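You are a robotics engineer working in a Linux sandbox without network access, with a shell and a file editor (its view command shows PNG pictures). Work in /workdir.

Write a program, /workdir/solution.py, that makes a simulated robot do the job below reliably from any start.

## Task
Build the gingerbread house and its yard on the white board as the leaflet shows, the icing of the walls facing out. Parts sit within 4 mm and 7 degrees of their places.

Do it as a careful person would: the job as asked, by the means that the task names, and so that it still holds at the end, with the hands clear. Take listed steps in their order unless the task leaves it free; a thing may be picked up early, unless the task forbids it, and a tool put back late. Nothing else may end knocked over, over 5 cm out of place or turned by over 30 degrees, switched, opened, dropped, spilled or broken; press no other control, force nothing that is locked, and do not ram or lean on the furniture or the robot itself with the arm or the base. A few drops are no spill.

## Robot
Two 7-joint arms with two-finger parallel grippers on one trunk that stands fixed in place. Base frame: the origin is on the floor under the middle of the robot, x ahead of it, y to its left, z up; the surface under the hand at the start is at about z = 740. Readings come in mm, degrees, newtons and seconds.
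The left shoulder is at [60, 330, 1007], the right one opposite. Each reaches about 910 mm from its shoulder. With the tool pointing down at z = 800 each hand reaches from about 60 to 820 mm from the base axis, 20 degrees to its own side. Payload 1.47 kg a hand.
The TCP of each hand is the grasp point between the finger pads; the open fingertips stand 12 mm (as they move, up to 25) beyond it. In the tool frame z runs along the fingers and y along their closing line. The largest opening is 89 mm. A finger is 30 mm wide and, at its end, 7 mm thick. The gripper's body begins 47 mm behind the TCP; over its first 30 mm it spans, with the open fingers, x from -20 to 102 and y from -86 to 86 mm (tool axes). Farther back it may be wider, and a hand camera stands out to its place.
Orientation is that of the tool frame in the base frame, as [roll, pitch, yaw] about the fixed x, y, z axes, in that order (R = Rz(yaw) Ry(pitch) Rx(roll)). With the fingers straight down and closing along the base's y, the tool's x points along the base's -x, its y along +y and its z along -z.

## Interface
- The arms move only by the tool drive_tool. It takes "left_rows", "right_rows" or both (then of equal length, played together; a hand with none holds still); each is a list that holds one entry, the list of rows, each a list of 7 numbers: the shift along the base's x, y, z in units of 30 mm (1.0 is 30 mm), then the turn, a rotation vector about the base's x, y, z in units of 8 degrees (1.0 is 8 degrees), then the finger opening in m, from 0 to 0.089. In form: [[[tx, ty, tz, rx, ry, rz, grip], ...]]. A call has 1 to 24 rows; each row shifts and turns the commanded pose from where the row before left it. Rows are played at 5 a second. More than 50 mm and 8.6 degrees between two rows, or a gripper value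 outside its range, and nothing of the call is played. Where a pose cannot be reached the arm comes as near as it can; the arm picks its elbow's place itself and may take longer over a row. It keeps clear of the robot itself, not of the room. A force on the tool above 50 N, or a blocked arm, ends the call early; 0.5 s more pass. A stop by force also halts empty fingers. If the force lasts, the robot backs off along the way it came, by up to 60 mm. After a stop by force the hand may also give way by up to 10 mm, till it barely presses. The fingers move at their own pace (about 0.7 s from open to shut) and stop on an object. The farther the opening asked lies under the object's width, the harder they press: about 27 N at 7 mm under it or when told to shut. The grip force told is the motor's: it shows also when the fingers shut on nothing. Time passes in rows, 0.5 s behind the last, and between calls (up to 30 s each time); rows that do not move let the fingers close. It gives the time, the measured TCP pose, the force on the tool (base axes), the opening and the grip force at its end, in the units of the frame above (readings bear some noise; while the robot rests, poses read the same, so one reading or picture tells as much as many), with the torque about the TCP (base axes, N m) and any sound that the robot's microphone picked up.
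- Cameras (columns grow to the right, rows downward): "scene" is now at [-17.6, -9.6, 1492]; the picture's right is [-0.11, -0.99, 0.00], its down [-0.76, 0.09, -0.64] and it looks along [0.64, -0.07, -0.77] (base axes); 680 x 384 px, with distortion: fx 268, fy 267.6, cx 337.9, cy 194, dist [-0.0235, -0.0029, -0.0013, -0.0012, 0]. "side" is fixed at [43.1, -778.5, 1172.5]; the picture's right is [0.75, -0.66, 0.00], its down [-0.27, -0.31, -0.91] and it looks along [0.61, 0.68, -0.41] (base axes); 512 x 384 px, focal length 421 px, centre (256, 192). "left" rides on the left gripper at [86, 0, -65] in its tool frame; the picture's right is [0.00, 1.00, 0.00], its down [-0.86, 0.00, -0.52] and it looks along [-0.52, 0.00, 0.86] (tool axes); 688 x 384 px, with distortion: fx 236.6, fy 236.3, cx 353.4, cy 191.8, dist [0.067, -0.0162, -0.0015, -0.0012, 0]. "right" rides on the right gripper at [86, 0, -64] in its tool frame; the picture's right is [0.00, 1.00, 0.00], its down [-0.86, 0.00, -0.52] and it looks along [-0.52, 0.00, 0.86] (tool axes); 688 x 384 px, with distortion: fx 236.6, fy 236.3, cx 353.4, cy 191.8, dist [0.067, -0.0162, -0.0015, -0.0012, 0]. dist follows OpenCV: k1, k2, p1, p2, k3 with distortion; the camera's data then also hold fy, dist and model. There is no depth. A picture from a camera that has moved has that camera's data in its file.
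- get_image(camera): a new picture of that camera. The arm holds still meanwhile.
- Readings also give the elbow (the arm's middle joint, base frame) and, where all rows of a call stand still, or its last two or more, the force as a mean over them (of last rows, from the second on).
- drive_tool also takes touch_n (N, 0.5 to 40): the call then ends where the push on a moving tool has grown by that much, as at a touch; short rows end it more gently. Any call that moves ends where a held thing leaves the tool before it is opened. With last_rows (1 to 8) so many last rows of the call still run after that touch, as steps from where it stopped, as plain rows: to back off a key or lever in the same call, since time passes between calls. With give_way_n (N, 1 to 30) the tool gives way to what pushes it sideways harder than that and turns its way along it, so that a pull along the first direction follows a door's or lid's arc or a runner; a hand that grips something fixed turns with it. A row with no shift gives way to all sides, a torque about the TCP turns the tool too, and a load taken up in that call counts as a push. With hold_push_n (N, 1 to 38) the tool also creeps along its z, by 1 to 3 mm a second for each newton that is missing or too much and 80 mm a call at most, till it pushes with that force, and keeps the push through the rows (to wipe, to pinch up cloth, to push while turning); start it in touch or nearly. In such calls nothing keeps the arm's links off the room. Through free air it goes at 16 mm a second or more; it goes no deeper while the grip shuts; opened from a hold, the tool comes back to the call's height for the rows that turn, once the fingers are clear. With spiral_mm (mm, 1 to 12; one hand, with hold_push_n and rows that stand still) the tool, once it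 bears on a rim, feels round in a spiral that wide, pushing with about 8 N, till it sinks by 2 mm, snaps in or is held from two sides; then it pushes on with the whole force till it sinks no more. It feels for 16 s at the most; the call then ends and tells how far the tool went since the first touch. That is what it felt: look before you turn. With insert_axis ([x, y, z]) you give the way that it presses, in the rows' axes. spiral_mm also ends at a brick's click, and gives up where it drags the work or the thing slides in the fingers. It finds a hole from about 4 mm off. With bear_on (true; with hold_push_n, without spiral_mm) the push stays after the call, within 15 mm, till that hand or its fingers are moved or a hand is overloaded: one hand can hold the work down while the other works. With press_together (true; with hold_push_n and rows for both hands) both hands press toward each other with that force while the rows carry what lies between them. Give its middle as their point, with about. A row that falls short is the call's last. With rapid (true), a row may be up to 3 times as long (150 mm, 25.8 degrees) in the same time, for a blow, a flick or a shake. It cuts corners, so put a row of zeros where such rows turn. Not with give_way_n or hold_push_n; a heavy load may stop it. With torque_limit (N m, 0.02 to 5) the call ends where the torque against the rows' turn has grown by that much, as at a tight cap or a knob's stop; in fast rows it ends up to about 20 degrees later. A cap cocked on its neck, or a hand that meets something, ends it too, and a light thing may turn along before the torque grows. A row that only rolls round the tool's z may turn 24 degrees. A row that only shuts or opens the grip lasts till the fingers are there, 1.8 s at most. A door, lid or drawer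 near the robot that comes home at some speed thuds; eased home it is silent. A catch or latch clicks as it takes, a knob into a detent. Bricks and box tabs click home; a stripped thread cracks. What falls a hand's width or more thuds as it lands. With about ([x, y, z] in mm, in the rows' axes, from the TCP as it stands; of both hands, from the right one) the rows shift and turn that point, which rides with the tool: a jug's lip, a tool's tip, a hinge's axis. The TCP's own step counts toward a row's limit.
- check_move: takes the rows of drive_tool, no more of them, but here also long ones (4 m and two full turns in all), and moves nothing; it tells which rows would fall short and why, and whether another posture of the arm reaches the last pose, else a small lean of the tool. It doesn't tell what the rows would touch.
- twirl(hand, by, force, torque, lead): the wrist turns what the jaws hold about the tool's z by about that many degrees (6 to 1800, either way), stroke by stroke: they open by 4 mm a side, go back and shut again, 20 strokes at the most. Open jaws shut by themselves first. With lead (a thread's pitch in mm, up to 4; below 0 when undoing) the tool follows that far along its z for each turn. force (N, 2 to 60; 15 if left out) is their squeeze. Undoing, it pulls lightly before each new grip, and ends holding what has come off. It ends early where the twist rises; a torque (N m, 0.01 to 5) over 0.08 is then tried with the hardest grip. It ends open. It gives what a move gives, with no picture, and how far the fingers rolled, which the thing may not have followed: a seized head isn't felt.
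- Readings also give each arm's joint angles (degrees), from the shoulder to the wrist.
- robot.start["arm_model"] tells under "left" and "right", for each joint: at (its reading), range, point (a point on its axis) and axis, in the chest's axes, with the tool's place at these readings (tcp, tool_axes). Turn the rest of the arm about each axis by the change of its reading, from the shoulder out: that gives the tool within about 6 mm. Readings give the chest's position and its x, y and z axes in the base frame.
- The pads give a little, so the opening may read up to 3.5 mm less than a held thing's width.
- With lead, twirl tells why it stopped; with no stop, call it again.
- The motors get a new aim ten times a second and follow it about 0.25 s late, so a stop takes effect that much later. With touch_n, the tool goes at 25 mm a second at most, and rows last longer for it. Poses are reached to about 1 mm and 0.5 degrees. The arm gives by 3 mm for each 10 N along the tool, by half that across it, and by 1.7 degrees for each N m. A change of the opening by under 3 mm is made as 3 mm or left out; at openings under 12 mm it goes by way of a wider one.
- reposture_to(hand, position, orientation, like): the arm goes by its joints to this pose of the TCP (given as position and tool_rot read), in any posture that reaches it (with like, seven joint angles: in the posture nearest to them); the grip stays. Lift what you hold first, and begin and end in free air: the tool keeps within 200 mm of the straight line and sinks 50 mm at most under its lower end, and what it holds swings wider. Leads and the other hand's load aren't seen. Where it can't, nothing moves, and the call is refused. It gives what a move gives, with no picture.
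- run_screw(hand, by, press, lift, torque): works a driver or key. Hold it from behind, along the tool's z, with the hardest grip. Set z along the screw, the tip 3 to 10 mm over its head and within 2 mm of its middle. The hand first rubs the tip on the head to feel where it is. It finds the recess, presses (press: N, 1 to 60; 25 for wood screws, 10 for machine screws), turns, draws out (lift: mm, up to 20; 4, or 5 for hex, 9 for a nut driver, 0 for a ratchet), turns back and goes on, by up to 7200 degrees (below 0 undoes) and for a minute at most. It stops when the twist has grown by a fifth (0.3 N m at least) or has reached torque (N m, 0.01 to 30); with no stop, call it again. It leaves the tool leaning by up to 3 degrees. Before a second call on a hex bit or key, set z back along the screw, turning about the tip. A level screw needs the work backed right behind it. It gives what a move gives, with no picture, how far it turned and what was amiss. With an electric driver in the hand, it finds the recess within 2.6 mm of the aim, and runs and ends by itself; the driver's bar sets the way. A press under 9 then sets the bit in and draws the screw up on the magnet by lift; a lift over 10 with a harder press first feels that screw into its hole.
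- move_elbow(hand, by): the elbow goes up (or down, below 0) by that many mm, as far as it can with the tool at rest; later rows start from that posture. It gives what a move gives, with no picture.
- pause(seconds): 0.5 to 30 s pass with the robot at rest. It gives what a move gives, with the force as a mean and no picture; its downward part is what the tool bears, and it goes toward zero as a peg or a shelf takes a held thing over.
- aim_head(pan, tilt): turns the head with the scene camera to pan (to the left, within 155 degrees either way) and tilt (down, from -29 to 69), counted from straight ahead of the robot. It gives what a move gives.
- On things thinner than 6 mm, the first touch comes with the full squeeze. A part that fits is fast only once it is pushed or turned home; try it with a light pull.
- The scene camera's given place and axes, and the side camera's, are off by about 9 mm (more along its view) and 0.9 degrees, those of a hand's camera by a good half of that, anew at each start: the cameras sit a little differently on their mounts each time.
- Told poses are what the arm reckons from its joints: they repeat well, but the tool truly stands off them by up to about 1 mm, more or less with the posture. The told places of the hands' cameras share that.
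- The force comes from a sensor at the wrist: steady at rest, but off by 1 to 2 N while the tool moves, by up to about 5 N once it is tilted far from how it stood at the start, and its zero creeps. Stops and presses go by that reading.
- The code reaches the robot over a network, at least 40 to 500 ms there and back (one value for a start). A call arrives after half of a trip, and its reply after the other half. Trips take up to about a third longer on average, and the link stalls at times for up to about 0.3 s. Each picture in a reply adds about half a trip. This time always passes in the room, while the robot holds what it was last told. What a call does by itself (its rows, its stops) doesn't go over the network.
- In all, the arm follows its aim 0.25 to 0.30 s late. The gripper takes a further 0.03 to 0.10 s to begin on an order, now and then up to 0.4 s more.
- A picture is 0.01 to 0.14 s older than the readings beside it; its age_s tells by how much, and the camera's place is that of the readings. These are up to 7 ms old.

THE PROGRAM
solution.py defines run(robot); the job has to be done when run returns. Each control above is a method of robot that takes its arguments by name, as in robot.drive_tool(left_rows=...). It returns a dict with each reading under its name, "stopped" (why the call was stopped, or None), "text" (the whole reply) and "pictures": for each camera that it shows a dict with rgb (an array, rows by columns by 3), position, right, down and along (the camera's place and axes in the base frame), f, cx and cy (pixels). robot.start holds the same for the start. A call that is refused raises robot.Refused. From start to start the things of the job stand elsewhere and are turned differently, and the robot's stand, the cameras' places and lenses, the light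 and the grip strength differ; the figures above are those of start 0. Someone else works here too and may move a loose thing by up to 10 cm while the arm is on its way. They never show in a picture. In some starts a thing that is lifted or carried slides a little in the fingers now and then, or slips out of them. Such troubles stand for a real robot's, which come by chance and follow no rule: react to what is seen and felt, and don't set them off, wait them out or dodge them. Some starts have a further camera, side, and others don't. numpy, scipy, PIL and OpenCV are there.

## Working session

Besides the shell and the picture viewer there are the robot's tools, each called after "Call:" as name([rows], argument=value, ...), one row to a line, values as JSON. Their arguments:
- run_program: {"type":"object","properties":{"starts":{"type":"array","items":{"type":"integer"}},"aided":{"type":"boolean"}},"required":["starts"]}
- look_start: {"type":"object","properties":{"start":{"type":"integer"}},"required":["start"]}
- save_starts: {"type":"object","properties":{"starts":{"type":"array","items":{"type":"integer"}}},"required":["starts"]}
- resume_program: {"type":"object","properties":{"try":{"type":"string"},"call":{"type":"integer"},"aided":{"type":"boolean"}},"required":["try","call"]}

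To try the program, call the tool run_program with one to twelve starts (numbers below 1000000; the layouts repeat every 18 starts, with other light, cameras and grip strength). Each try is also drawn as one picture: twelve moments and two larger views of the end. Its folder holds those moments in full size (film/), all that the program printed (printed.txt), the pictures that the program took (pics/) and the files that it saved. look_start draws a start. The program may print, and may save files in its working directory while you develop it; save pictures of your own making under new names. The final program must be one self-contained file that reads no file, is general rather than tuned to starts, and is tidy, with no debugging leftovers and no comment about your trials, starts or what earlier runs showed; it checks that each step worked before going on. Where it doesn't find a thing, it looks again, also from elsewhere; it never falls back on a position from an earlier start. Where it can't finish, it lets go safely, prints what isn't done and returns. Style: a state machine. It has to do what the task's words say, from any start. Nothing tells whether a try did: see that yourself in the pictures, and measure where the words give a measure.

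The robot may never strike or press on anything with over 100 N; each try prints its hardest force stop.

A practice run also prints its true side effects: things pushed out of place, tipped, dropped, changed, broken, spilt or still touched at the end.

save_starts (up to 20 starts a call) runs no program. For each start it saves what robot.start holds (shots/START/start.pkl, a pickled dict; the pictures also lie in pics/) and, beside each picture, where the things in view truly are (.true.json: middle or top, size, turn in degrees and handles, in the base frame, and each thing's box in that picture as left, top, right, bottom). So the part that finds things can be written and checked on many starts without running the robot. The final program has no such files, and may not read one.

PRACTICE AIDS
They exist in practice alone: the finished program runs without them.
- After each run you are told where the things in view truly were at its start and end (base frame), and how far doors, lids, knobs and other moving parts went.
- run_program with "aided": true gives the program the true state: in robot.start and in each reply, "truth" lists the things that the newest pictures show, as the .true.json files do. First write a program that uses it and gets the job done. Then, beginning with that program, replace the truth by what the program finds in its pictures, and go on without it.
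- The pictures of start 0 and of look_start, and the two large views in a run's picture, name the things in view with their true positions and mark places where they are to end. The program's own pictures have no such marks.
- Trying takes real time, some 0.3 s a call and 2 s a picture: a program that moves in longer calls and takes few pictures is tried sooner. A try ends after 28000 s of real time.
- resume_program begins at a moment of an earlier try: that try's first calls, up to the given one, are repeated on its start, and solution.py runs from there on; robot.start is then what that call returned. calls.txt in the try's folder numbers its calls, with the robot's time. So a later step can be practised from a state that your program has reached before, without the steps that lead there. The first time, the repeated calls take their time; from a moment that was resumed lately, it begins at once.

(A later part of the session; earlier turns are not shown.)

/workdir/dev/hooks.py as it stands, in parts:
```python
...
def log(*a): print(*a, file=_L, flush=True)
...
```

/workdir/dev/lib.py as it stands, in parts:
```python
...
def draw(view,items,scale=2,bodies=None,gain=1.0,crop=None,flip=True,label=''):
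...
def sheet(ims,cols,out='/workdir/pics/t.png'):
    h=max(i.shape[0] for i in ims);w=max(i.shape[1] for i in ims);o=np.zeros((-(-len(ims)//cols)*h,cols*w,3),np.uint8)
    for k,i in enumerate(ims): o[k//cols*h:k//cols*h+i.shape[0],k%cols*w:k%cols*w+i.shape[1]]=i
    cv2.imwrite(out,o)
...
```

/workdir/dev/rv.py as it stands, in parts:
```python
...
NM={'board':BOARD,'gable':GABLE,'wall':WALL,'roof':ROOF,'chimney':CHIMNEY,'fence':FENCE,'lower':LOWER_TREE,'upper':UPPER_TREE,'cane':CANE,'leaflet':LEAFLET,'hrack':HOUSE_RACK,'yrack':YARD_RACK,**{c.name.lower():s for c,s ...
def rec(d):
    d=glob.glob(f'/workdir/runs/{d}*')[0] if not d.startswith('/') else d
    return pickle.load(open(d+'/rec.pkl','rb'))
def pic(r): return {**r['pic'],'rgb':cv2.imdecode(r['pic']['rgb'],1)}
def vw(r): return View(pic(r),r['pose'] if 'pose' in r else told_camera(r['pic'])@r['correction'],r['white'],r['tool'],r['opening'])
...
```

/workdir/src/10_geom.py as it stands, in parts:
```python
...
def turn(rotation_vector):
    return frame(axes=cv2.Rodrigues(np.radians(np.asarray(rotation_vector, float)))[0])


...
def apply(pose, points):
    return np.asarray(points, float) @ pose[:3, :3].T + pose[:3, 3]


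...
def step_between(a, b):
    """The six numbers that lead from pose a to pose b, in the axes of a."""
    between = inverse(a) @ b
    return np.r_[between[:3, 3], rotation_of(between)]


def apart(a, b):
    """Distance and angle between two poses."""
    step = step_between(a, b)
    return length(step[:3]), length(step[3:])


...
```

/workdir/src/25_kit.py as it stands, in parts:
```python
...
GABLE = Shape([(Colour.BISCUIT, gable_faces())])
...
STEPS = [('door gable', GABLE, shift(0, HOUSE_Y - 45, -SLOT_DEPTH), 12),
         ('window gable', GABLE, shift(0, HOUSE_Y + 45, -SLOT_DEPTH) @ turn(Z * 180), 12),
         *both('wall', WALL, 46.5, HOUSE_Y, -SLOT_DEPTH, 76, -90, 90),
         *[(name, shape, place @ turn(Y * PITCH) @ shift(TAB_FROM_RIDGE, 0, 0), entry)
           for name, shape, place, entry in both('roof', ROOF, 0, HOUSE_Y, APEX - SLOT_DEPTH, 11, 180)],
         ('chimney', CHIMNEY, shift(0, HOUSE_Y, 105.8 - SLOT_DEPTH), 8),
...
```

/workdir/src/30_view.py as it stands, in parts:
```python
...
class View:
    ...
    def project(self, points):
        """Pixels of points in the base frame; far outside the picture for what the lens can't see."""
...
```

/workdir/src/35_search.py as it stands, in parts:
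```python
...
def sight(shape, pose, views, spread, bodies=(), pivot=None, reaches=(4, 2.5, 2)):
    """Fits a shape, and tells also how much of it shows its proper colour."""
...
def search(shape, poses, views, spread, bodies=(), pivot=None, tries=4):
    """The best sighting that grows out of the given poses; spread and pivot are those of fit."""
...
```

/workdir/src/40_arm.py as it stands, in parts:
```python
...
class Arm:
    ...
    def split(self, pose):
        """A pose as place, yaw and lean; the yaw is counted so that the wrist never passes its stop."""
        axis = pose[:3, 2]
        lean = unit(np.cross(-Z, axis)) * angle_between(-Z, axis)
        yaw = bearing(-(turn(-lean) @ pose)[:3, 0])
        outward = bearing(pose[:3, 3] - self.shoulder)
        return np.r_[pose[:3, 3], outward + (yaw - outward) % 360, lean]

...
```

```bash
cd /workdir/dev && cat rv.py t51.py | head -70; cat ../src/25_kit.py
```

```text
from lib import *
NM={'board':BOARD,'gable':GABLE,'wall':WALL,'roof':ROOF,'chimney':CHIMNEY,'fence':FENCE,'lower':LOWER_TREE,'upper':UPPER_TREE,'cane':CANE,'leaflet':LEAFLET,'hrack':HOUSE_RACK,'yrack':YARD_RACK,**{c.name.lower():s for c,s in GUMDROPS.items()}}
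def rec(d):
    d=glob.glob(f'/workdir/runs/{d}*')[0] if not d.startswith('/') else d
    return pickle.load(open(d+'/rec.pkl','rb'))
def pic(r): return {**r['pic'],'rgb':cv2.imdecode(r['pic']['rgb'],1)}
def vw(r): return View(pic(r),r['pose'] if 'pose' in r else told_camera(r['pic'])@r['correction'],r['white'],r['tool'],r['opening'])
def show(r,scale=1.4,label='',crop=None,only=None):
    v=vw(r);items=[(NM[n],p) for n,p in r['fits'] if n in NM and (only is None or n in only)]
    return draw(v,items,scale,gain=1.15,flip=r['tool'] is not None,label=label+' '+r['state']+' '+r['part'],crop=crop)
def terr(r,shape,pose):
    c=[t for t in r['truth'] or [] if SH.get(t['name']) is shape]
    if not c: return np.full(3,np.nan)
    m=apply(pose,shape.middle);t=min(c,key=lambda t:length(m-t['centre']));return (m-t['centre'])@pose[:3,:3]
if __name__=='__main__':
    R=rec(sys.argv[1]);ids=list(map(int,sys.argv[2:]))
    sheet([show(R[i],1.4 if len(ids)<7 else .93,str(i)) for i in ids],2 if len(ids)<7 else 3)
from rv import *
R=rec(sys.argv[1]);nm=sys.argv[2];ims=[]
for i in map(int,sys.argv[3:]):
    r=R[i];f=[(NM[n],p) for n,p in r['fits'] if n==nm][-1:]
    ims.append(draw(vw(r),f,3,gain=1.1,flip=r['tool'] is not None,label=f"{i} {r['state']}",crop=(300,240)) if f else show(r,.44,str(i)))
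sheet(ims,6)
# ------------------------------------------------------------------ the kit
# A part's frame: origin under its middle, x along its width, z up, icing towards -y.
# The board's frame: origin in the middle of its top, x to the right, y to the back.

TABLE = 740.0
BOARD_THICKNESS = 18.0
BOARD_TOP = TABLE + BOARD_THICKNESS
SLOT_DEPTH = 11.0
DIMPLE_DEPTH = 3.5
PITCH = 35.0
APEX = 107.0
TAB_FROM_RIDGE = 33.0
HOUSE_Y = 40.0


def board_faces():
    bevel, top, faces = 1.2, [level(rounded(246, 226, 12), 0)], []

    def recess(outline, grow, depth=SLOT_DEPTH):
        rings = [level(outline(grow), 0), level(outline(0), -1.7), level(outline(0), -depth)]
        faces.extend(bands(*rings))
        return rings[0]

    holes = [lambda g: rectangle(0, HOUSE_Y, 101 + g, 98 + g)]
    for side in (-1, 1):
        holes += [lambda g, s=side: rectangle(109 * s, HOUSE_Y, 7.8 + g, 61 + g),
                  lambda g, s=side: rectangle(92 * s, -72, 25 + g, 7.8 + g),
                  lambda g, s=side: circle(32 * s, -48, 8.25 + g, 12)]
    top += [recess(hole, 2 * bevel)[::-1] for hole in holes]
    top += [recess(lambda g: circle(x, -92, 19.6 + g), 2 * bevel, DIMPLE_DEPTH)[::-1] for x in (-32, 0, 32)]
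    island = recess(lambda g: rectangle(0, HOUSE_Y, 84.8 + g, 82 + g)[::-1], -2 * bevel)
    foot = level(rounded(246, 226, 12), -BOARD_THICKNESS)
    return faces + [top, [island[::-1]], [foot[::-1]]] + bands(foot, top[0])


def gable_faces():
    down, out = direction(-PITCH)[:2], direction(90 - PITCH)[:2]
    tab = [np.array([0, APEX]) + down * (TAB_FROM_RIDGE + along) + out * up
           for along, up in ((7.3, 0), (7.3, 9), (5.3, 11), (-5.3, 11), (-7.3, 9), (-7.3, 0))]
    return plate([(48, 0), (50, 2), (50, 72), *tab, (0, APEX)])


def roof_faces():
    """Lying flat: origin under the knob, x towards the eave, y along the ridge."""
    loops = [rectangle(5.5, 0, 77, 124)] + [rectangle(0, y, 16.5, 9)[::-1] for y in (-45, 45)]
    low, high = [level(loop, 0) for loop in loops], [level(loop, 7) for loop in loops]
    return [high, [loop[::-1] for loop in low]] + [face for pair in zip(low, high) for face in bands(*pair)]


def cane_solids():
    """The shaft stands on the origin and the hook points along x."""
    spine = [shift(0, 0, 58.5 - 5.6 * i) for i in range(10, 0, -1)]
    spine += [shift(10, 0, 58.5) @ turn(Y * angle) @ shift(-10, 0, 0) for angle in range(0, 181, 30)]
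    foot, *rings = [level(circle(0, 0, 4.5, 10), 0)] + [apply(pose, level(circle(0, 0, 7.8, 10), 0)) for pose in spine]
    stripes = [bands(*pair) for pair in zip(rings, rings[1:])]
    return [(Colour.RED_STRIPE, [[rings[-1]]] + sum(stripes[1::2], [])),
            (Colour.WHITE_STRIPE, [[foot[::-1]]] + bands(foot, rings[0]) + sum(stripes[::2], []))]


BOARD = Shape([(Colour.WHITE, board_faces())], 3.0, bevelled=True)
GABLE = Shape([(Colour.BISCUIT, gable_faces())])
WALL = Shape([(Colour.BISCUIT, plate([(38, 0), (40, 2), (40, 68)]))])
ROOF = Shape([(Colour.BISCUIT, roof_faces()), (Colour.WHITE, turned((17, 7), (17, 20), (13, 26)))])
CHIMNEY = Shape([(Colour.BRICK, plate([(0, 9.7), (14, 0), (17, 0), (17, 12), (12, 17.5), (12, 41)], 24)),
                 (Colour.WHITE, box((-13.5, 13.5), (-13.5, 13.5), (41, 45)))], 1.5)
FENCE = Shape([(Colour.PALE, plate([(28.5, 0), (30, 1.5), (30, 34), (24, 41), (18, 34), (18, 27), (6, 27),
                                       (6, 34), (0, 41)]))], 1.5)
LOWER_TREE = Shape([(Colour.GREEN, plate([(10.5, 0), (12, 1.5), (12, 12.5), (27, 12.5), (18.3, 29.7), (21.7, 29.7),
                                          (13, 46.7), (15.5, 46.7), (7.5, 64), (4.2, 64), (4.2, 35.3)]))], 1.5)
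UPPER_TREE = Shape([(Colour.GREEN, plate([(4.15, 23), (4.15, 2), (6.15, 0), (27, 0), (18.2, 17.2), (21.7, 17.2),
                                          (13, 34.5), (15.5, 34.5), (2, 68)]))], 1.5)
CANE = Shape(cane_solids(), 1.5)
CANE_LEAN = turn(Y * 2)
GUMDROPS = {colour: Shape([(colour, turned((17.6, 0), (17.6, 11), (11.6, 18)))], 1.5)
            for colour in (Colour.RED, Colour.YELLOW, Colour.PURPLE)}
# The turns after which a part is as it was.
SYMMETRIES = {shape: np.array([turn(Z * angle) for angle in np.arange(0, 360, step)])
              for step, shapes in ((360, (GABLE, WALL, ROOF, CANE)), (180, (FENCE, LOWER_TREE, UPPER_TREE, CHIMNEY)),
                                   (22.5, GUMDROPS.values())) for shape in shapes}
# The turns that lay a part onto each side that it can rest on, the upright one first.
SIDES = [turn(tip) for tip in (0 * X, 90 * X, -90 * X, 180 * X, 90 * Y, -90 * Y)]
# How much a part can shift along and turn about its axes in its seat.
PLAY = {**{shape: (0.2, 0.2, 0.1, 0.5, 0.1, 0.5) for shape in SYMMETRIES}, CANE: (0.2, 0.2, 0.2, 1, 2, 2),
        **{shape: (0.7, 0.7, 0.3, 0.3, 0.3, 0.1) for shape in GUMDROPS.values()}}
THIN = [shape for shape in SYMMETRIES if shape.high[1] < 5]
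RESTS = {shape: SIDES[::3] if shape is ROOF else SIDES[:3] if shape in THIN else SIDES for shape in SYMMETRIES}


def rack(width, depth, standing):
    """A rack with its origin in the middle of its top, from the parts that stand in it."""
    holes = [circle(*pose[:2, 3], 9.6, 12) if shape is CANE else
             rectangle(*pose[:2, 3], np.ptp(shape.edge[shape.edge[:, 2] < 11, 0]) + 1.6, 8.6) for shape, pose in standing]
    outline = rectangle(0, 0, width, depth)
    faces = [[level(outline, 0)] + [level(hole[::-1], 0) for hole in holes], [level(outline[::-1], -14)]]
    faces += [face for loop in [outline] + [hole[::-1] for hole in holes] for face in bands(level(loop, -14), level(loop, 0))]
    return Shape([(Colour.PALE, faces)], 3.0)


HOUSE_PARTS = [(GABLE, shift(x, 24, -10)) for x in (62, -62)] + [(WALL, shift(x, -24, -10)) for x in (-62, 62)]
YARD_PARTS = [(shape, shift(x, y, -10)) for shape, y in ((FENCE, -45), (LOWER_TREE, 0), (UPPER_TREE, 45))
              for x in (-40, 40)] + [(CANE, shift(x, 20, -14) @ turn(Z * 90) @ CANE_LEAN) for x in (-108, 108)]
HOUSE_RACK, YARD_RACK = rack(249, 78, HOUSE_PARTS), rack(249, 129, YARD_PARTS)
RACKED = {HOUSE_RACK: HOUSE_PARTS, YARD_RACK: YARD_PARTS}
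RACK_TOP = TABLE + 19
TRAY_FLOOR = TABLE + 5
TRAY_SPANS = {HOUSE_RACK: (-242, 54), YARD_RACK: (-177, 78)}


def both(name, shape, x, y, z, entry, left=0, right=0):
    return [(f'{side} {name}', shape, shift(x * sign, y, z) @ turn(Z * yaw), entry)
            for side, sign, yaw in (('left', -1, left), ('right', 1, right))]


# The leaflet's steps: each part's name and shape, its place on the board, and how far it slides in.
STEPS = [('door gable', GABLE, shift(0, HOUSE_Y - 45, -SLOT_DEPTH), 12),
         ('window gable', GABLE, shift(0, HOUSE_Y + 45, -SLOT_DEPTH) @ turn(Z * 180), 12),
         *both('wall', WALL, 46.5, HOUSE_Y, -SLOT_DEPTH, 76, -90, 90),
         *[(name, shape, place @ turn(Y * PITCH) @ shift(TAB_FROM_RIDGE, 0, 0), entry)
           for name, shape, place, entry in both('roof', ROOF, 0, HOUSE_Y, APEX - SLOT_DEPTH, 11, 180)],
         ('chimney', CHIMNEY, shift(0, HOUSE_Y, 105.8 - SLOT_DEPTH), 8),
         *both('fence', FENCE, 109, HOUSE_Y, -SLOT_DEPTH, 12, -90, 90),
         *both('lower tree half', LOWER_TREE, 92, -72, -SLOT_DEPTH, 12),
         *both('upper tree half', UPPER_TREE, 92, -72, 1, 52, 90, 90),
         *[(name, shape, place @ CANE_LEAN, entry) for name, shape, place, entry in both('candy cane', CANE, 32, -48, -12, 12, 180)],
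         *[(f'{colour.name.lower()} gumdrop', shape, shift(x, -92, -DIMPLE_DEPTH), 4)
           for x, (colour, shape) in zip((-32, 0, 32), GUMDROPS.items())]]
LEAFLET = Shape([(Colour.WHITE, moved(box((-210, 210), (0, 2), (0, 297)), shift(0, 0, 4) @ turn(X * -30)))], 6.0)
```

```bash
cd /workdir/dev && cat > crop.py <<'E'
from rv import *
# crop.py RUN ids... : raw crops around the house (board frame point), no overlay
R=rec(sys.argv[1]);ims=[]
for i in map(int,sys.argv[2:]):
    r=R[i];v=vw(r);b=dict(r['bodies'])['board'];c=v.project(apply(b,[(0,40,45)]))[0]
    im=pic(r)['rgb'];u,w=int(c[0]),int(c[1]);H,W=im.shape[:2]
    u=np.clip(u,110,W-110);w=np.clip(w,90,H-90)
    im=cv2.resize(im[w-90:w+90,u-110:u+110],None,fx=2.2,fy=2.2,interpolation=cv2.INTER_CUBIC)
    if r['tool'] is not None: im=im[::-1,::-1]
    im=np.ascontiguousarray(np.clip(im*1.15,0,255).astype(np.uint8));cv2.putText(im,f"{i} {r['state']} {r['part']}",(4,16),0,.55,(0,0,255),2);ims.append(im)
while len(ims)%3: ims.append(np.zeros_like(ims[0]))
S=np.vstack([np.hstack(ims[k:k+3]) for k in range(0,len(ims),3)]);cv2.imwrite('/workdir/dev/pics/t.png',S[...,::-1])
E
ls pics 2>/dev/null | head -3; grep -n "def sheet" -A8 lib.py; python crop.py 026_start109 50 61 66 70 71 72 76 77 78
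```

```text
18:def sheet(ims,cols,out='/workdir/pics/t.png'):
19-    h=max(i.shape[0] for i in ims);w=max(i.shape[1] for i in ims);o=np.zeros((-(-len(ims)//cols)*h,cols*w,3),np.uint8)
20-    for k,i in enumerate(ims): o[k//cols*h:k//cols*h+i.shape[0],k%cols*w:k%cols*w+i.shape[1]]=i
21-    cv2.imwrite(out,o)
22-SH={'snow board':BOARD,'door gable':GABLE,'window gable':GABLE,'gingerbread wall':WALL,'gingerbread roof':ROOF,'biscuit chimney':CHIMNEY,'biscuit fence':FENCE,'tree lower half':LOWER_TREE,'tree upper half':UPPER_TREE,'candy cane':CANE}
23-def tpose(t):
24-    sh=SH[t['name']];return sh,shift(t['centre'])@turn(Z*t['yaw'])@shift(-sh.middle)
```

```bash
cd /workdir/dev && sed -i 's#/workdir/dev/pics/t.png#/workdir/pics/t.png#' crop.py && sed -n 1,17p lib.py && python crop.py 026_start109 50 61 66 70 71 72 76 77 78
```

```text
import glob,pickle,json,os,time,sys
for _f in sorted(glob.glob('/workdir/src/*.py')): exec(compile(open(_f).read(),_f,'exec'))
np.set_printoptions(suppress=True,precision=2,linewidth=170)
def picfile(p):
    p=p.replace('.png','');d=json.load(open(p+'.json'));d['rgb']=cv2.imread(p+'.png')[:,:,::-1].copy();return d
def draw(view,items,scale=2,bodies=None,gain=1.0,crop=None,flip=True,label=''):
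    im=cv2.resize(np.clip(view.rgb[:,:,::-1]*gain,0,255).astype(np.uint8),None,fx=scale,fy=scale,interpolation=cv2.INTER_CUBIC);allp=[]
    for k,(sh,T) in enumerate(items):
        s=view.outline(sh,T,[b for b in (items if bodies is None else bodies) if b[1] is not T])
        uv=(view.project(apply(T,sh.edge[s]))+.5)*scale-.5;allp+=list(uv)
        for u in uv: cv2.circle(im,(int(u[0]*16),int(u[1]*16)),10,(255,255,0),-1,cv2.LINE_AA,4)
    if crop and len(allp):
        c=(np.min(allp,0)+np.max(allp,0))/2;im=cv2.getRectSubPix(im,crop,(float(round(c[0]))+.5,float(round(c[1]))+.5))
    elif crop: im=im[:crop[1],:crop[0]]
    if flip: im=im[::-1,::-1].copy()
    if label: cv2.putText(im,label,(3,14),0,.5,(0,255,255),1)
    return im
```

View /workdir/pics/t.png

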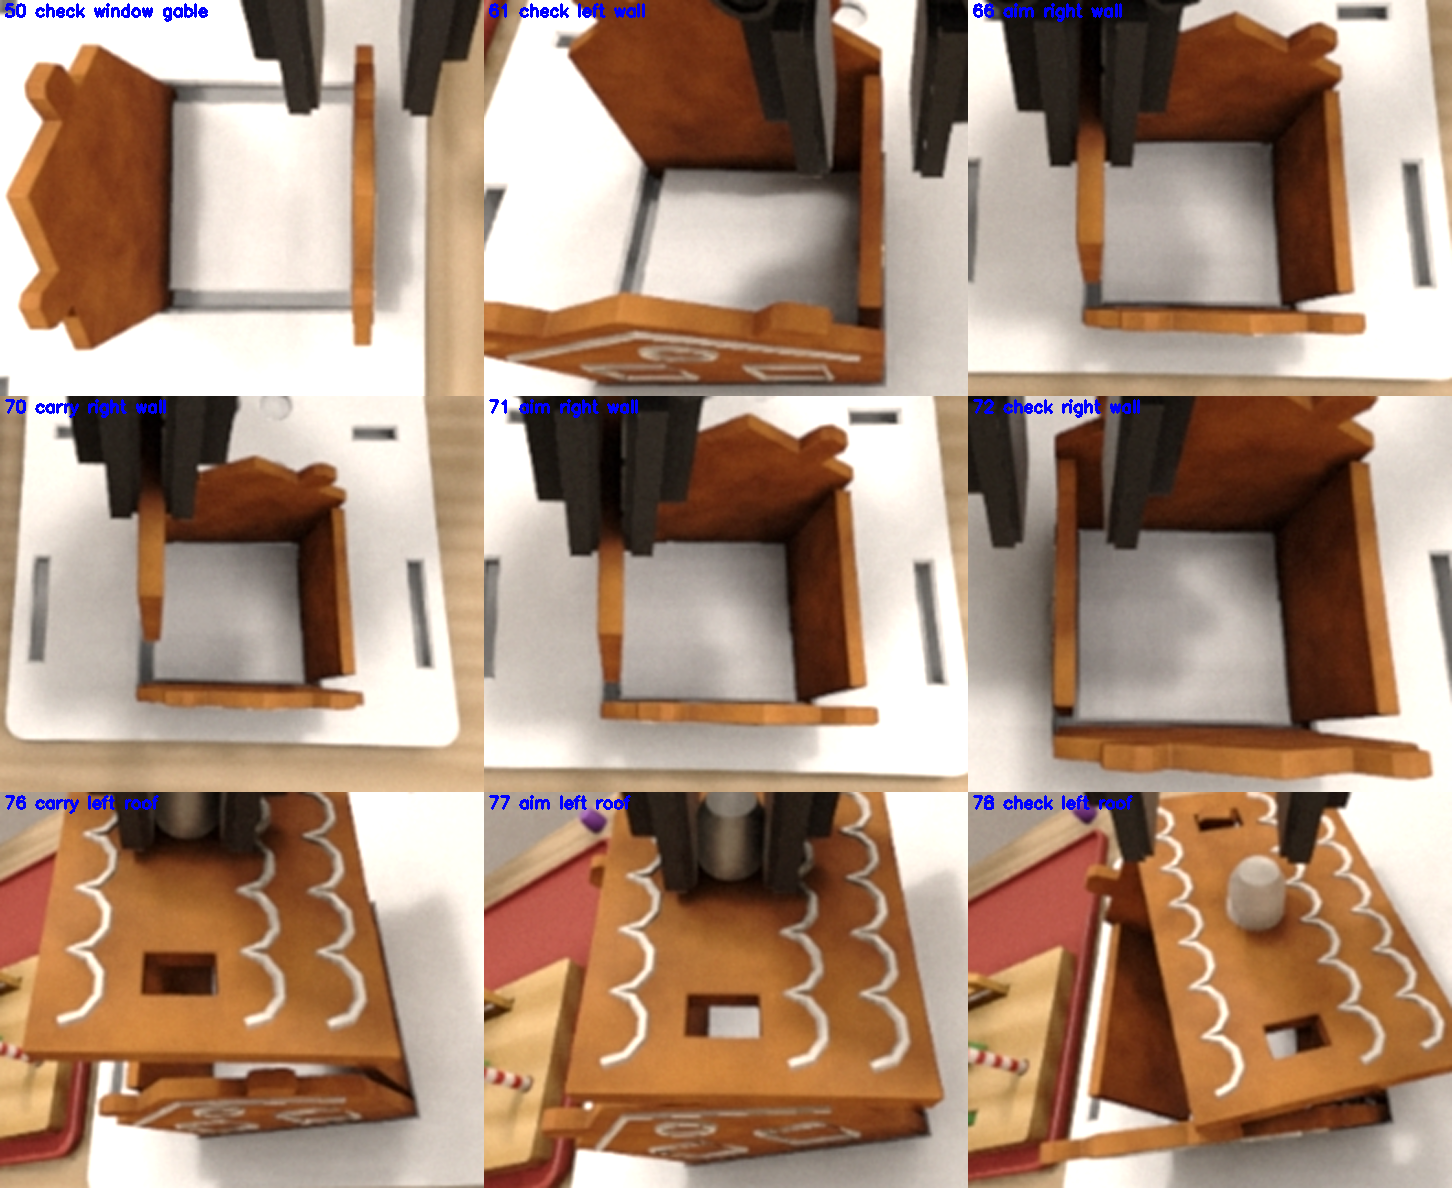

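```bash
cd /workdir/dev && cat > t60.py <<'E'
from rv import *
R=rec(sys.argv[1]);which=int(sys.argv[2]);ims=[]
for i in map(int,sys.argv[3:]):
    r=R[i];v=vw(r);b=[p for n,p in r['fits'] if n=='board'];b=b[-1] if b else dict(r['bodies'])['board']
    goal=b@STEPS[which][2]
    bodies=[(NM[n],p) for n,p in r['bodies'] if not(n=='gable' and apart(p,goal)[0]<10)]
    res=[]
    for lean in range(-6,16,2):
        f=sight(GABLE,goal@turn(X*lean),[v],(0.2,0.3,0.1,0.7,0.1,0.3),bodies,goal,(3,2,2))
        res.append((f.support,step_between(goal,f.pose)[3],f.samples,f.pose))
    best=max(res,key=lambda x:x[0])
    print(i,r['state'],r['part'],' '.join(f'{a:.1f}:{s:.2f}' for s,a,n,_ in res),'n',int(best[2]))
    ims.append(draw(v,[(GABLE,goal)],3,gain=1.1,label=f"{i}",crop=(480,360)))
sheet(ims,3)
E
python t60.py 026_start109 1 50 54 55 60 61 66 71 72 77
```

```text
50 check window gable -5.6:0.35 -4.4:0.48 -1.9:0.48 0.0:0.56 2.2:0.29 4.4:0.50 6.3:0.31 8.9:0.37 9.8:0.29 13.1:0.35 13.7:0.36 n 154
54 carry left wall -6.2:0.20 -3.3:0.41 -3.2:0.41 0.8:0.66 1.0:0.66 4.1:0.46 6.1:0.48 8.1:0.58 10.2:0.28 11.4:0.24 13.8:0.22 n 187
55 aim left wall -6.7:0.22 -3.4:0.40 -3.2:0.36 0.8:0.62 1.9:0.39 3.9:0.33 5.7:0.38 7.6:0.31 9.5:0.49 11.7:0.24 13.0:0.23 n 204
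60 aim left wall -6.0:0.14 -4.6:0.16 -1.7:0.17 1.1:0.38 1.2:0.39 5.0:0.59 5.6:0.64 8.4:0.34 10.0:0.39 12.0:0.35 13.7:0.35 n 199
61 check left wall -6.2:0.21 -3.8:0.24 -1.7:0.24 -0.1:0.26 1.2:0.43 4.4:0.50 5.5:0.59 8.4:0.36 10.4:0.37 12.2:0.29 14.2:0.33 n 207
66 aim right wall -5.6:0.13 -4.2:0.13 -1.2:0.23 -0.1:0.14 3.4:0.34 4.3:0.71 6.2:0.41 8.2:0.42 10.0:0.27 11.9:0.33 13.6:0.27 n 150
71 aim right wall -6.5:0.24 -4.0:0.23 -1.3:0.22 -0.1:0.36 1.9:0.30 4.2:0.71 6.9:0.39 8.6:0.45 9.4:0.32 13.1:0.32 13.5:0.33 n 151
72 check right wall -6.0:0.25 -4.0:0.27 -1.9:0.29 0.6:0.38 2.4:0.32 4.1:0.60 5.9:0.39 8.0:0.43 9.6:0.36 13.0:0.29 13.6:0.25 n 184
77 aim left roof -6.8:0.33 -3.0:0.29 -1.9:0.33 0.4:0.42 2.6:0.55 4.2:0.66 5.8:0.56 8.0:0.35 9.9:0.34 11.8:0.31 13.7:0.24 n 84
```

View /workdir/pics/t.png

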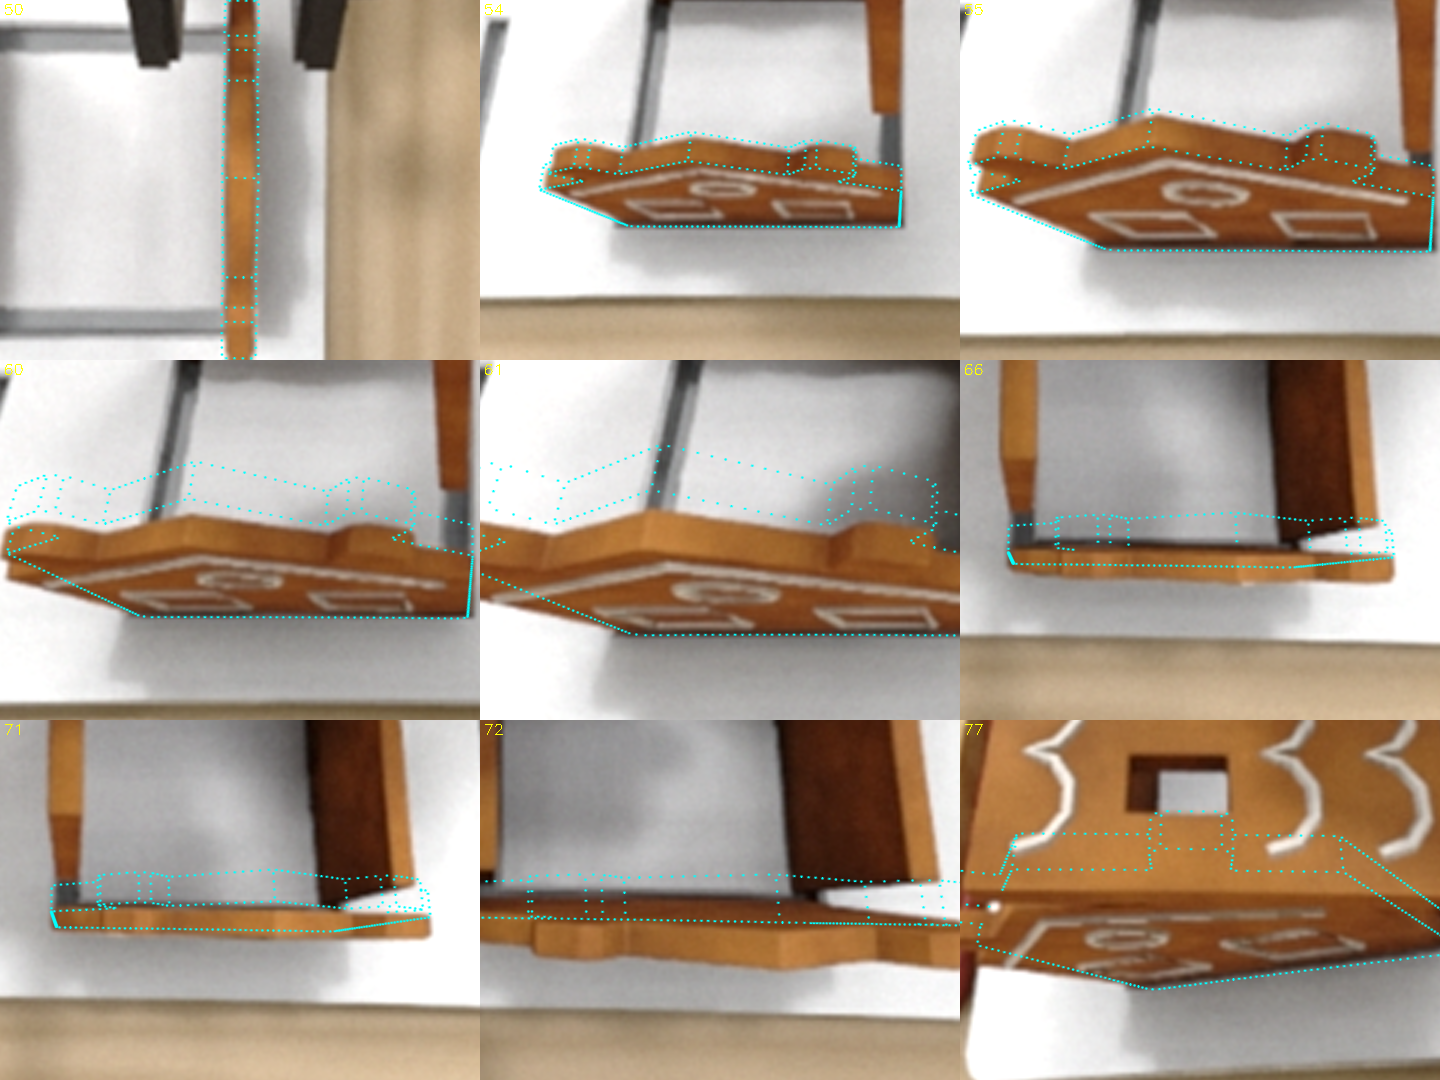

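```bash
cd /workdir && awk '/#299 /,/#345 /' runs/026_start109/log.txt | cut -c1-170 | grep -v "fit board" | head -60; echo ......; awk '/#548 /,/#570 /' runs/026_start109/log.txt | cut -c1-200 | grep -v "fit \|search rack" | head -30
```

```text
628s #299 RETREAT 
      move failed right [-3.2 -1.1  8.2  0.7 -1.1  0.4] F [ 0.3 -0.2 -0.6] J [-44. -32.  26. 139.  14.  72. -26.] spare 301
633s #300 CARRY 
    meas gable v[101] s0.78 c0.95 n92  | -0.17 [-1.3  0.  -1.5  0.  18.6 -0. ] 
      move failed right [ 4.3  3.5 -5.5 -0.9  0.8 -0.5] F [3.2 0.7 8.9] J [-20.  46.  40.  84.  16.  50. -91.] spare 90
638s #302 RETREAT 
      move failed right [-3.5  0.   6.7  0.9 -0.7  0.3] F [ 0.3  0.  -1.2] J [-44. -32.  26. 139.  15.  72. -26.] spare 301
644s #303 CARRY 
    meas gable v[102] s0.76 c0.95 n92  | -0.12 [-2.5  0.   1.6  0.  20.4 -0. ] 
      move failed right [ 4.   4.1 -3.4 -0.7  0.7 -0.1] F [3.4 0.5 6.5] J [-20.  47.  40.  84.  16.  50. -90.] spare 90
649s #305 RETREAT 
      move failed right [-4.1 -0.1  5.8  0.8 -0.8  0.3] F [ 0.1 -0.3 -0.7] J [-43. -32.  25. 139.  14.  73. -26.] spare 301
653s #306 CARRY 
    meas gable v[103] s0.71 c0.89 n94  | -0.10 [ 0.3 -0.  -6.8  0.  25.7 -0. ] 
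      move failed right [ 3.4  4.2 -4.6 -0.9  0.2 -0.6] F [ 2.9 -0.8  5.7] J [-19.  46.  40.  84.  16.  50. -90.] spare 90
658s #308 GIVE_UP 
658s #308 CARRY 
    meas gable v[104] s0.62 c1.00 n94  | -0.05 [ 4.9 -0.  -9.6  0.   7.4 -0. ] 
      move failed right [ 2.5  0.6 -4.8 -0.   0.3 -0. ] F [ 4.5 -1.6 11.5] J [-13.  58.  36.  62.  14.  70. -80.] spare 38
661s #310 RETREAT 
      move failed right [-5.8 -2.4 10.   1.  -0.6  0.6] F [ 0.2  0.1 -0.5] J [-39. -32.  22. 140.  13.  71. -24.] spare 301
665s #311 CARRY 
    meas gable v[105] s0.68 c0.85 n92  | -0.08 [  6.8  -0.  -15.4   0.    9.7  -0. ] 
670s #314 AIM 
      STOP drive_tool stopped in row 10 (right hand): the force on the tool changed by as much as was asked; the commanded pose now 
      move failed right [ 3.  -1.3 -3.3 -0.1  0.2 -0.2] F [0.5 0.1 0.6] J [-13.  60.  36.  64.  13.  66. -83.] spare 40
675s #316 SHOW 
    meas gable v[107, 108] s0.85 c0.95 n276  | -0.00 [ 3.6  0.  -4.9 -0.  -3.5 -0. ] 
    learn gable v[107] s0.78 c0.97 n107 [-0.3  0.   0.7 -0.   0.  -0. ] 
689s #321 CARRY 
    meas gable v[109] s0.77 c0.97 n107  | -0.18 [ 0.5  0.  -5.  -0.  18.7  0. ] 
694s #324 AIM 
      STOP drive_tool stopped in row 3 (right hand): the force on the tool changed by as much as was asked; the commanded pose now l
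      move failed right [ 29.2  -8.4 -38.3   0.1  -0.2  -0.3] F [-0.3  0.1  1.6] J [-11.  58.  35.  58.  10.  73. -78.] spare 36
697s #326 SHOW 
    meas gable v[111, 112] s0.84 c0.95 n281  | +0.02 [ 0.2  0.  -6.1 -0.   2.4  0. ] 
    learn gable v[111] s0.78 c0.94 n107 [-1.2  0.   1.4 -0.   0.6 -0. ] 
711s #331 CARRY 
    meas gable v[113] s0.78 c0.90 n107  | -0.15 [-0.1  0.  -1.7 -0.  17.2  0. ] 
716s #334 AIM 
      STOP drive_tool stopped in row 3 (right hand): the force on the tool changed by as much as was asked; the commanded pose now l
      move failed right [ 27.5  -8.7 -33.7   0.   -0.1   0.1] F [-0.1  0.5  1.4] J [-11.  57.  34.  59.  14.  72. -80.] spare 37
719s #336 SHOW 
    meas gable v[115, 116] s0.84 c0.95 n280  | -0.00 [ 0. -0.  1. -0.  1.  0.] 
    learn gable v[115] s0.76 c0.97 n107 [-1.5  0.   1.2 -0.   0.9 -0. ] 
733s #341 CARRY 
    meas gable v[117] s0.77 c0.97 n109  | -0.20 [ 1.8  0.  -6.7 -0.  15.1  0. ] 
738s #344 AIM 
      STOP drive_tool stopped in row 3 (right hand): the force on the tool changed by as much as was asked; the commanded pose now l
      move failed right [ 27.   -8.2 -33.7  -0.3  -0.3  -0.2] F [0.2 0.2 0.4] J [-11.  57.  33.  59.  15.  72. -80.] spare 37
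741s #346 SHOW 
    meas gable v[119, 120] s0.86 c0.96 n280  | -0.00 [-0.1 -0.   0.9 -0.   1.3  0. ] 
    learn gable v[119] s0.76 c0.98 n109 [-1.  -0.   0.2 -0.   0.7 -0. ] 
755s #351 CARRY 
    meas gable v[121] s0.77 c0.96 n109  | -0.15 [ 1.   0.  -2.9 -0.  12.5  0. ] 
760s #354 AIM 
      STOP drive_tool stopped in row 3 (right hand): the force on the tool changed by as much as was asked; the commanded pose now l
      move failed right [ 26.9  -8.1 -33.5  -0.1  -0.1  -0. ] F [0.2 0.5 1.3] J [-10.  56.  31.  59.  16.  73. -81.] spare 37
763s #356 CARRY 
    meas gable v[123] s0.65 c0.98 n109  | -0.05 [ 3.8  0.  -3.1  0.  -5.4 -0. ] 
......
1163s #548 PLAN window gable
    right cost 3.0 w7.0 to door gable grasp [22.2  0.  75.9] [ 0.  0. -1.] cam [-1.  0.  0.] cpu 0.1
1163s #548 DRAG 
    drag ('right', array([ 757.1, -122.4,  787.1,  180. ,   17.7,  -17.7,    0. ]), array([ -0., -80.,   0.]))
      STOP drive_tool stopped in row 16 (right hand): the force on the tool changed by as much as was asked; the commanded pose now 
      move failed right [ 1.8 -1.3 -3.9  0.   0.1  0. ] F [-0.6  1.1  0.7] J [10. 50.  6. 81. 17. 28. -1.] spare 82
      STOP drive_tool stopped in row 13 (right hand): the force on the tool changed by as much as was asked; the commanded pose now 
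      move failed right [ -0.2 -36.   14.9   0.2   0.1  -0. ] F [-0.3  0.7  0.1] J [ 5. 50.  8. 83. 18. 28. -6.] spare 95
1180s #552 SEEK window gable
    sight gable v[188, 189, 190, 191] s0.35 c0.60 n383 [-2.3  1.1  0.5  1.   1.2 -0.1] 
    search gable v[188, 189, 190, 191] s0.55 c0.64 n287 [602.6 -98.2 745.2] 
    search gable v[188, 189, 190, 191] s0.61 c0.90 n627 [ 709.5 -117.9  756. ] 
    search gable v[188, 189, 190, 191] s0.74 c0.92 n711 [ 711.  -117.8  763.1] 
    search gable v[188, 189, 190, 191] s0.35 c0.64 n444 [689.2 -79.8 737.3] 
    sight gable v[192, 193, 194] s0.40 c0.46 n478 [-2.6  0.6  0.4 -0.2  1.5 -0.5] 
    search gable v[192, 193, 194] s0.26 c0.70 n556 [ 720.4 -116.7  741.8] 
    search gable v[192, 193, 194] s0.53 c0.95 n693 [ 710.1 -118.2  756.7] 
    search gable v[192, 193, 194] s0.74 c0.96 n817 [ 711.2 -118.3  765. ] 
    search gable v[192, 193, 194] s0.33 c0.45 n372 [692.3 -94.5 747.7] 
      reg window gable None [ 756.8 -143.4  752.8] [-0.04, 0.97, -0.23]
1226s #567 PLAN window gable
    right cost 3.0 w7.0 to door gable grasp [22.2  0.  75.9] [ 0.  0. -1.] cam [-1.  0.  0.] cpu 0.1
1226s #567 DRAG 
    drag ('right', array([ 762. , -143.5,  785.7,  180. ,   17.7,  -17.7,    0. ]), array([ -0., -80.,   0.]))
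      STOP drive_tool stopped in row 15 (right hand): the force on the tool changed by as much as was asked; the commanded pose now 
      move failed right [ 1.2 -1.4 -3.6  0.2 -0.1 -0.2] F [-0.6  0.7  0.2] J [ 0. 52. 16. 81.  5. 28.  4.] spare 81
      move failed right [ 0.2  0.6 14.  -0.4  0.2  0.3] F [-0.8  0.8 -0.5] J [-7. 52. 18. 83.  6. 28. -3.] spare 91
1252s #571 SEEK window gable
    sight gable v[195, 196, 197, 198] s0.34 c0.53 n407 [ 1.2 -0.5  2.7  0.5 -1.3  1.2] 
    search gable v[195, 196, 197, 198] s0.52 c0.67 n279 [602.  -97.6 745.7] 
```

```bash
cd /workdir && cat > dev/hs.py <<'E'
import re,glob,collections,sys
D=collections.defaultdict(list);A=collections.defaultdict(list)
for f in sorted(glob.glob('/workdir/runs/0[12]*/log.txt')):
    if int(f.split('/')[3][:3])<17: continue
    part=None;last=None;first=None;n=0
    for l in open(f):
        m=re.search(r' PLAN (.*)',l)
        if m: part=m.group(1).strip();last=None;n=0;pushes=[]
        m=re.search(r'cost [\d.]+ w[\d.]+ to (.*?) grasp',l)
        if m: dest=m.group(1)
        m=re.search(r'push ([\d.]+) \[ *([-\d.]+) +([-\d.]+) +([-\d.]+)',l)
        if m: last=float(m.group(4));pushes.append(last)
        if ' INSERT' in l: n+=1
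        if ' RELEASE' in l and last is not None and dest==part:
            k=re.sub('left |right |door |window |red |yellow |purple ','',part);D[k].append(last);A[k].append((n,pushes,f.split('/')[3]))
for k,v in D.items():
    v=sorted(v);print(k,len(v),'min',v[:3],'max',v[-7:],'retries',sum(n>1 for n,*_ in A[k]),'second push',sum(n==1 and len(p)>1 for n,p,_ in A[k]))
for k in ('wall','roof'):
    print(k,[(r[4:],p) for n,p,r in A[k] if len(p)>1])
E
python dev/hs.py
```

```text
gable 55 min [-0.9, -0.5, -0.5] max [0.5, 0.5, 0.8, 0.8, 1.0, 2.5, 2.9] retries 2 second push 5
wall 54 min [-1.1, -1.1, -0.7] max [0.5, 0.5, 0.5, 0.9, 1.2, 2.8, 3.0] retries 2 second push 1
roof 62 min [-4.2, -3.5, -3.2] max [-0.2, -0.2, -0.1, -0.1, -0.1, -0.1, 3.9] retries 15 second push 2
chimney 24 min [-0.7, -0.4, -0.3] max [0.3, 0.4, 0.5, 0.6, 0.6, 0.9, 1.2] retries 0 second push 0
fence 49 min [-0.4, -0.1, -0.1] max [0.7, 0.8, 0.8, 0.8, 0.9, 1.1, 1.6] retries 3 second push 4
lower tree half 44 min [-0.5, -0.2, -0.2] max [0.8, 0.9, 0.9, 1.4, 1.4, 2.5, 3.8] retries 3 second push 4
upper tree half 44 min [-0.5, -0.1, 0.0] max [0.9, 0.9, 1.1, 1.4, 1.9, 2.8, 3.2] retries 1 second push 3
candy cane 42 min [-1.0, -0.5, -0.5] max [0.4, 0.6, 0.8, 0.9, 1.1, 1.4, 1.4] retries 7 second push 5
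gumdrop 60 min [-1.3, -1.3, -1.3] max [0.5, 0.5, 0.6, 0.8, 0.8, 2.0, 3.4] retries 0 second push 2
wall [('start33', [2.9, 2.8]), ('start109', [7.5, 7.4, -0.6]), ('start109', [4.8, 4.8, 3.2, 3.0])]
roof [('start74', [11.1, 10.3, 10.7, 10.3, 10.3, 9.2, 9.7, 8.1, 9.1, 8.7, 8.5, 7.9, 8.5, 7.1, 7.9, 6.9, 7.5, 6.9, 8.2, 6.7, 7.6, 6.8, 8.0, 6.7, -3.5]), ('start74', [11.1, 10.6, 11.0, 10.2, 10.2, 9.6, 10.2, 8.8, 10.1, 9.6, 9.6, 8.8, 9.0, 8.7, 8.9, 7.8, 8.6, 7.4, 8.3, 7.2, 8.3, 7.1, 8.5, 7.3, -3.0]), ('start74', [10.9, 10.1, 11.0, 9.5, 10.0, 9.2, 9.7, 8.8, 9.0, 8.9, 8.5, 8.4, 8.3, 7.7, 8.7, 7.7, 8.6, 7.3, 8.6, 7.4, 8.4, 7.4, 9.0, 7.8, -1.8]), ('start74', [11.3, 9.5, 11.0, 10.1, 10.7, 9.7, 10.1, 9.1, 10.3, 9.8, 9.1, 8.3, 9.4, 8.6, 8.8, 8.2, 8.9, 8.5, 9.2, 8.2, 9.4, 8.0, 9.2, 8.4, -1.8]), ('start74', [11.0, 9.7, 11.1, 9.7, 10.5, 8.9, 9.9, 9.0, 9.8, 9.1, 9.4, 8.8, 9.5, 8.4, 9.6, 8.7, 9.6, 9.1, 9.8, 8.8, 9.6, 8.9, 9.9, 9.1, -0.8]), ('start74', [11.0, 9.6, 10.6, 10.0, 10.0, 9.5, 10.0, 9.1, 9.9, 8.6, 9.9, 8.8, 9.1, 8.3, 10.2, 8.6, 9.7, 8.9, 9.3, 8.8, 9.7, 8.4, 9.2, 8.3, -1.4]), ('start74', [10.7, 10.7, 10.6, 9.5, 10.3, 9.5, 10.0, 9.4, 9.2, 8.8, 9.7, 9.6, 9.1, 8.1, 8.8, 7.8, 8.5, 8.0, 8.8, 7.5, 8.9, 7.7, 8.6, 7.8, -2.6]), ('start74', [11.6, 10.5, 11.4, 10.8, 10.5, 9.5, 10.1, 9.1, 9.8, 9.8, 9.6, 9.1, 9.0, 8.5, 9.0, 8.4, 8.4, 7.6, 8.4, 7.9, 8.0, 7.1, 8.3, 7.0, -2.9]), ('start74', [10.8, 9.6, 10.4, 9.5, 9.7, 8.6, 9.5, 8.3, 9.2, 8.8, 9.6, 8.7, 9.8, 8.9, 9.9, 8.6, 9.8, 8.7, 9.8, 8.9, 9.9, 8.9, 9.5, 8.6, -1.8]), ('start74', [11.0, 9.4, 10.4, 8.9, 9.9, 9.2, 9.8, 8.5, 9.6, 8.8, 10.2, 8.7, 9.8, 8.8, 9.1, 8.4, 9.3, 8.4, 9.4, 8.3, 9.3, 8.6, 9.1, 8.5, -1.4]), ('start74', [10.8, 10.0, 10.8, 9.5, 10.3, 9.8, 9.6, 8.3, 9.4, 8.2, 9.2, 7.6, 8.4, 7.6, 8.2, 7.7, 8.6, 7.3, 8.6, 7.5, 8.5, 7.3, 8.2, 7.5, -2.7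]), ('start74', [11.0, 9.7, 10.7, 10.5, 10.5, 9.0, 10.1, 9.0, 9.7, 8.4, 9.2, 8.1, 9.7, 9.1, 9.4, 8.5, 9.5, 8.5, 9.6, 8.7, 9.5, 8.8, 9.8, 8.7, -1.4]), ('start74', [11.3, 11.0, 10.7, 10.7, 10.4, 9.7, 9.8, 9.5, 9.6, 9.6, 9.1, 8.4, 8.9, 7.8, 8.3, -3.2]), ('start92', [-4.4, -4.9, -4.2]), ('start101', [6.8, 4.8, 9.5, -2.6]), ('start102', [7.2, -1.6]), ('start109', [5.2, 3.9])]
```

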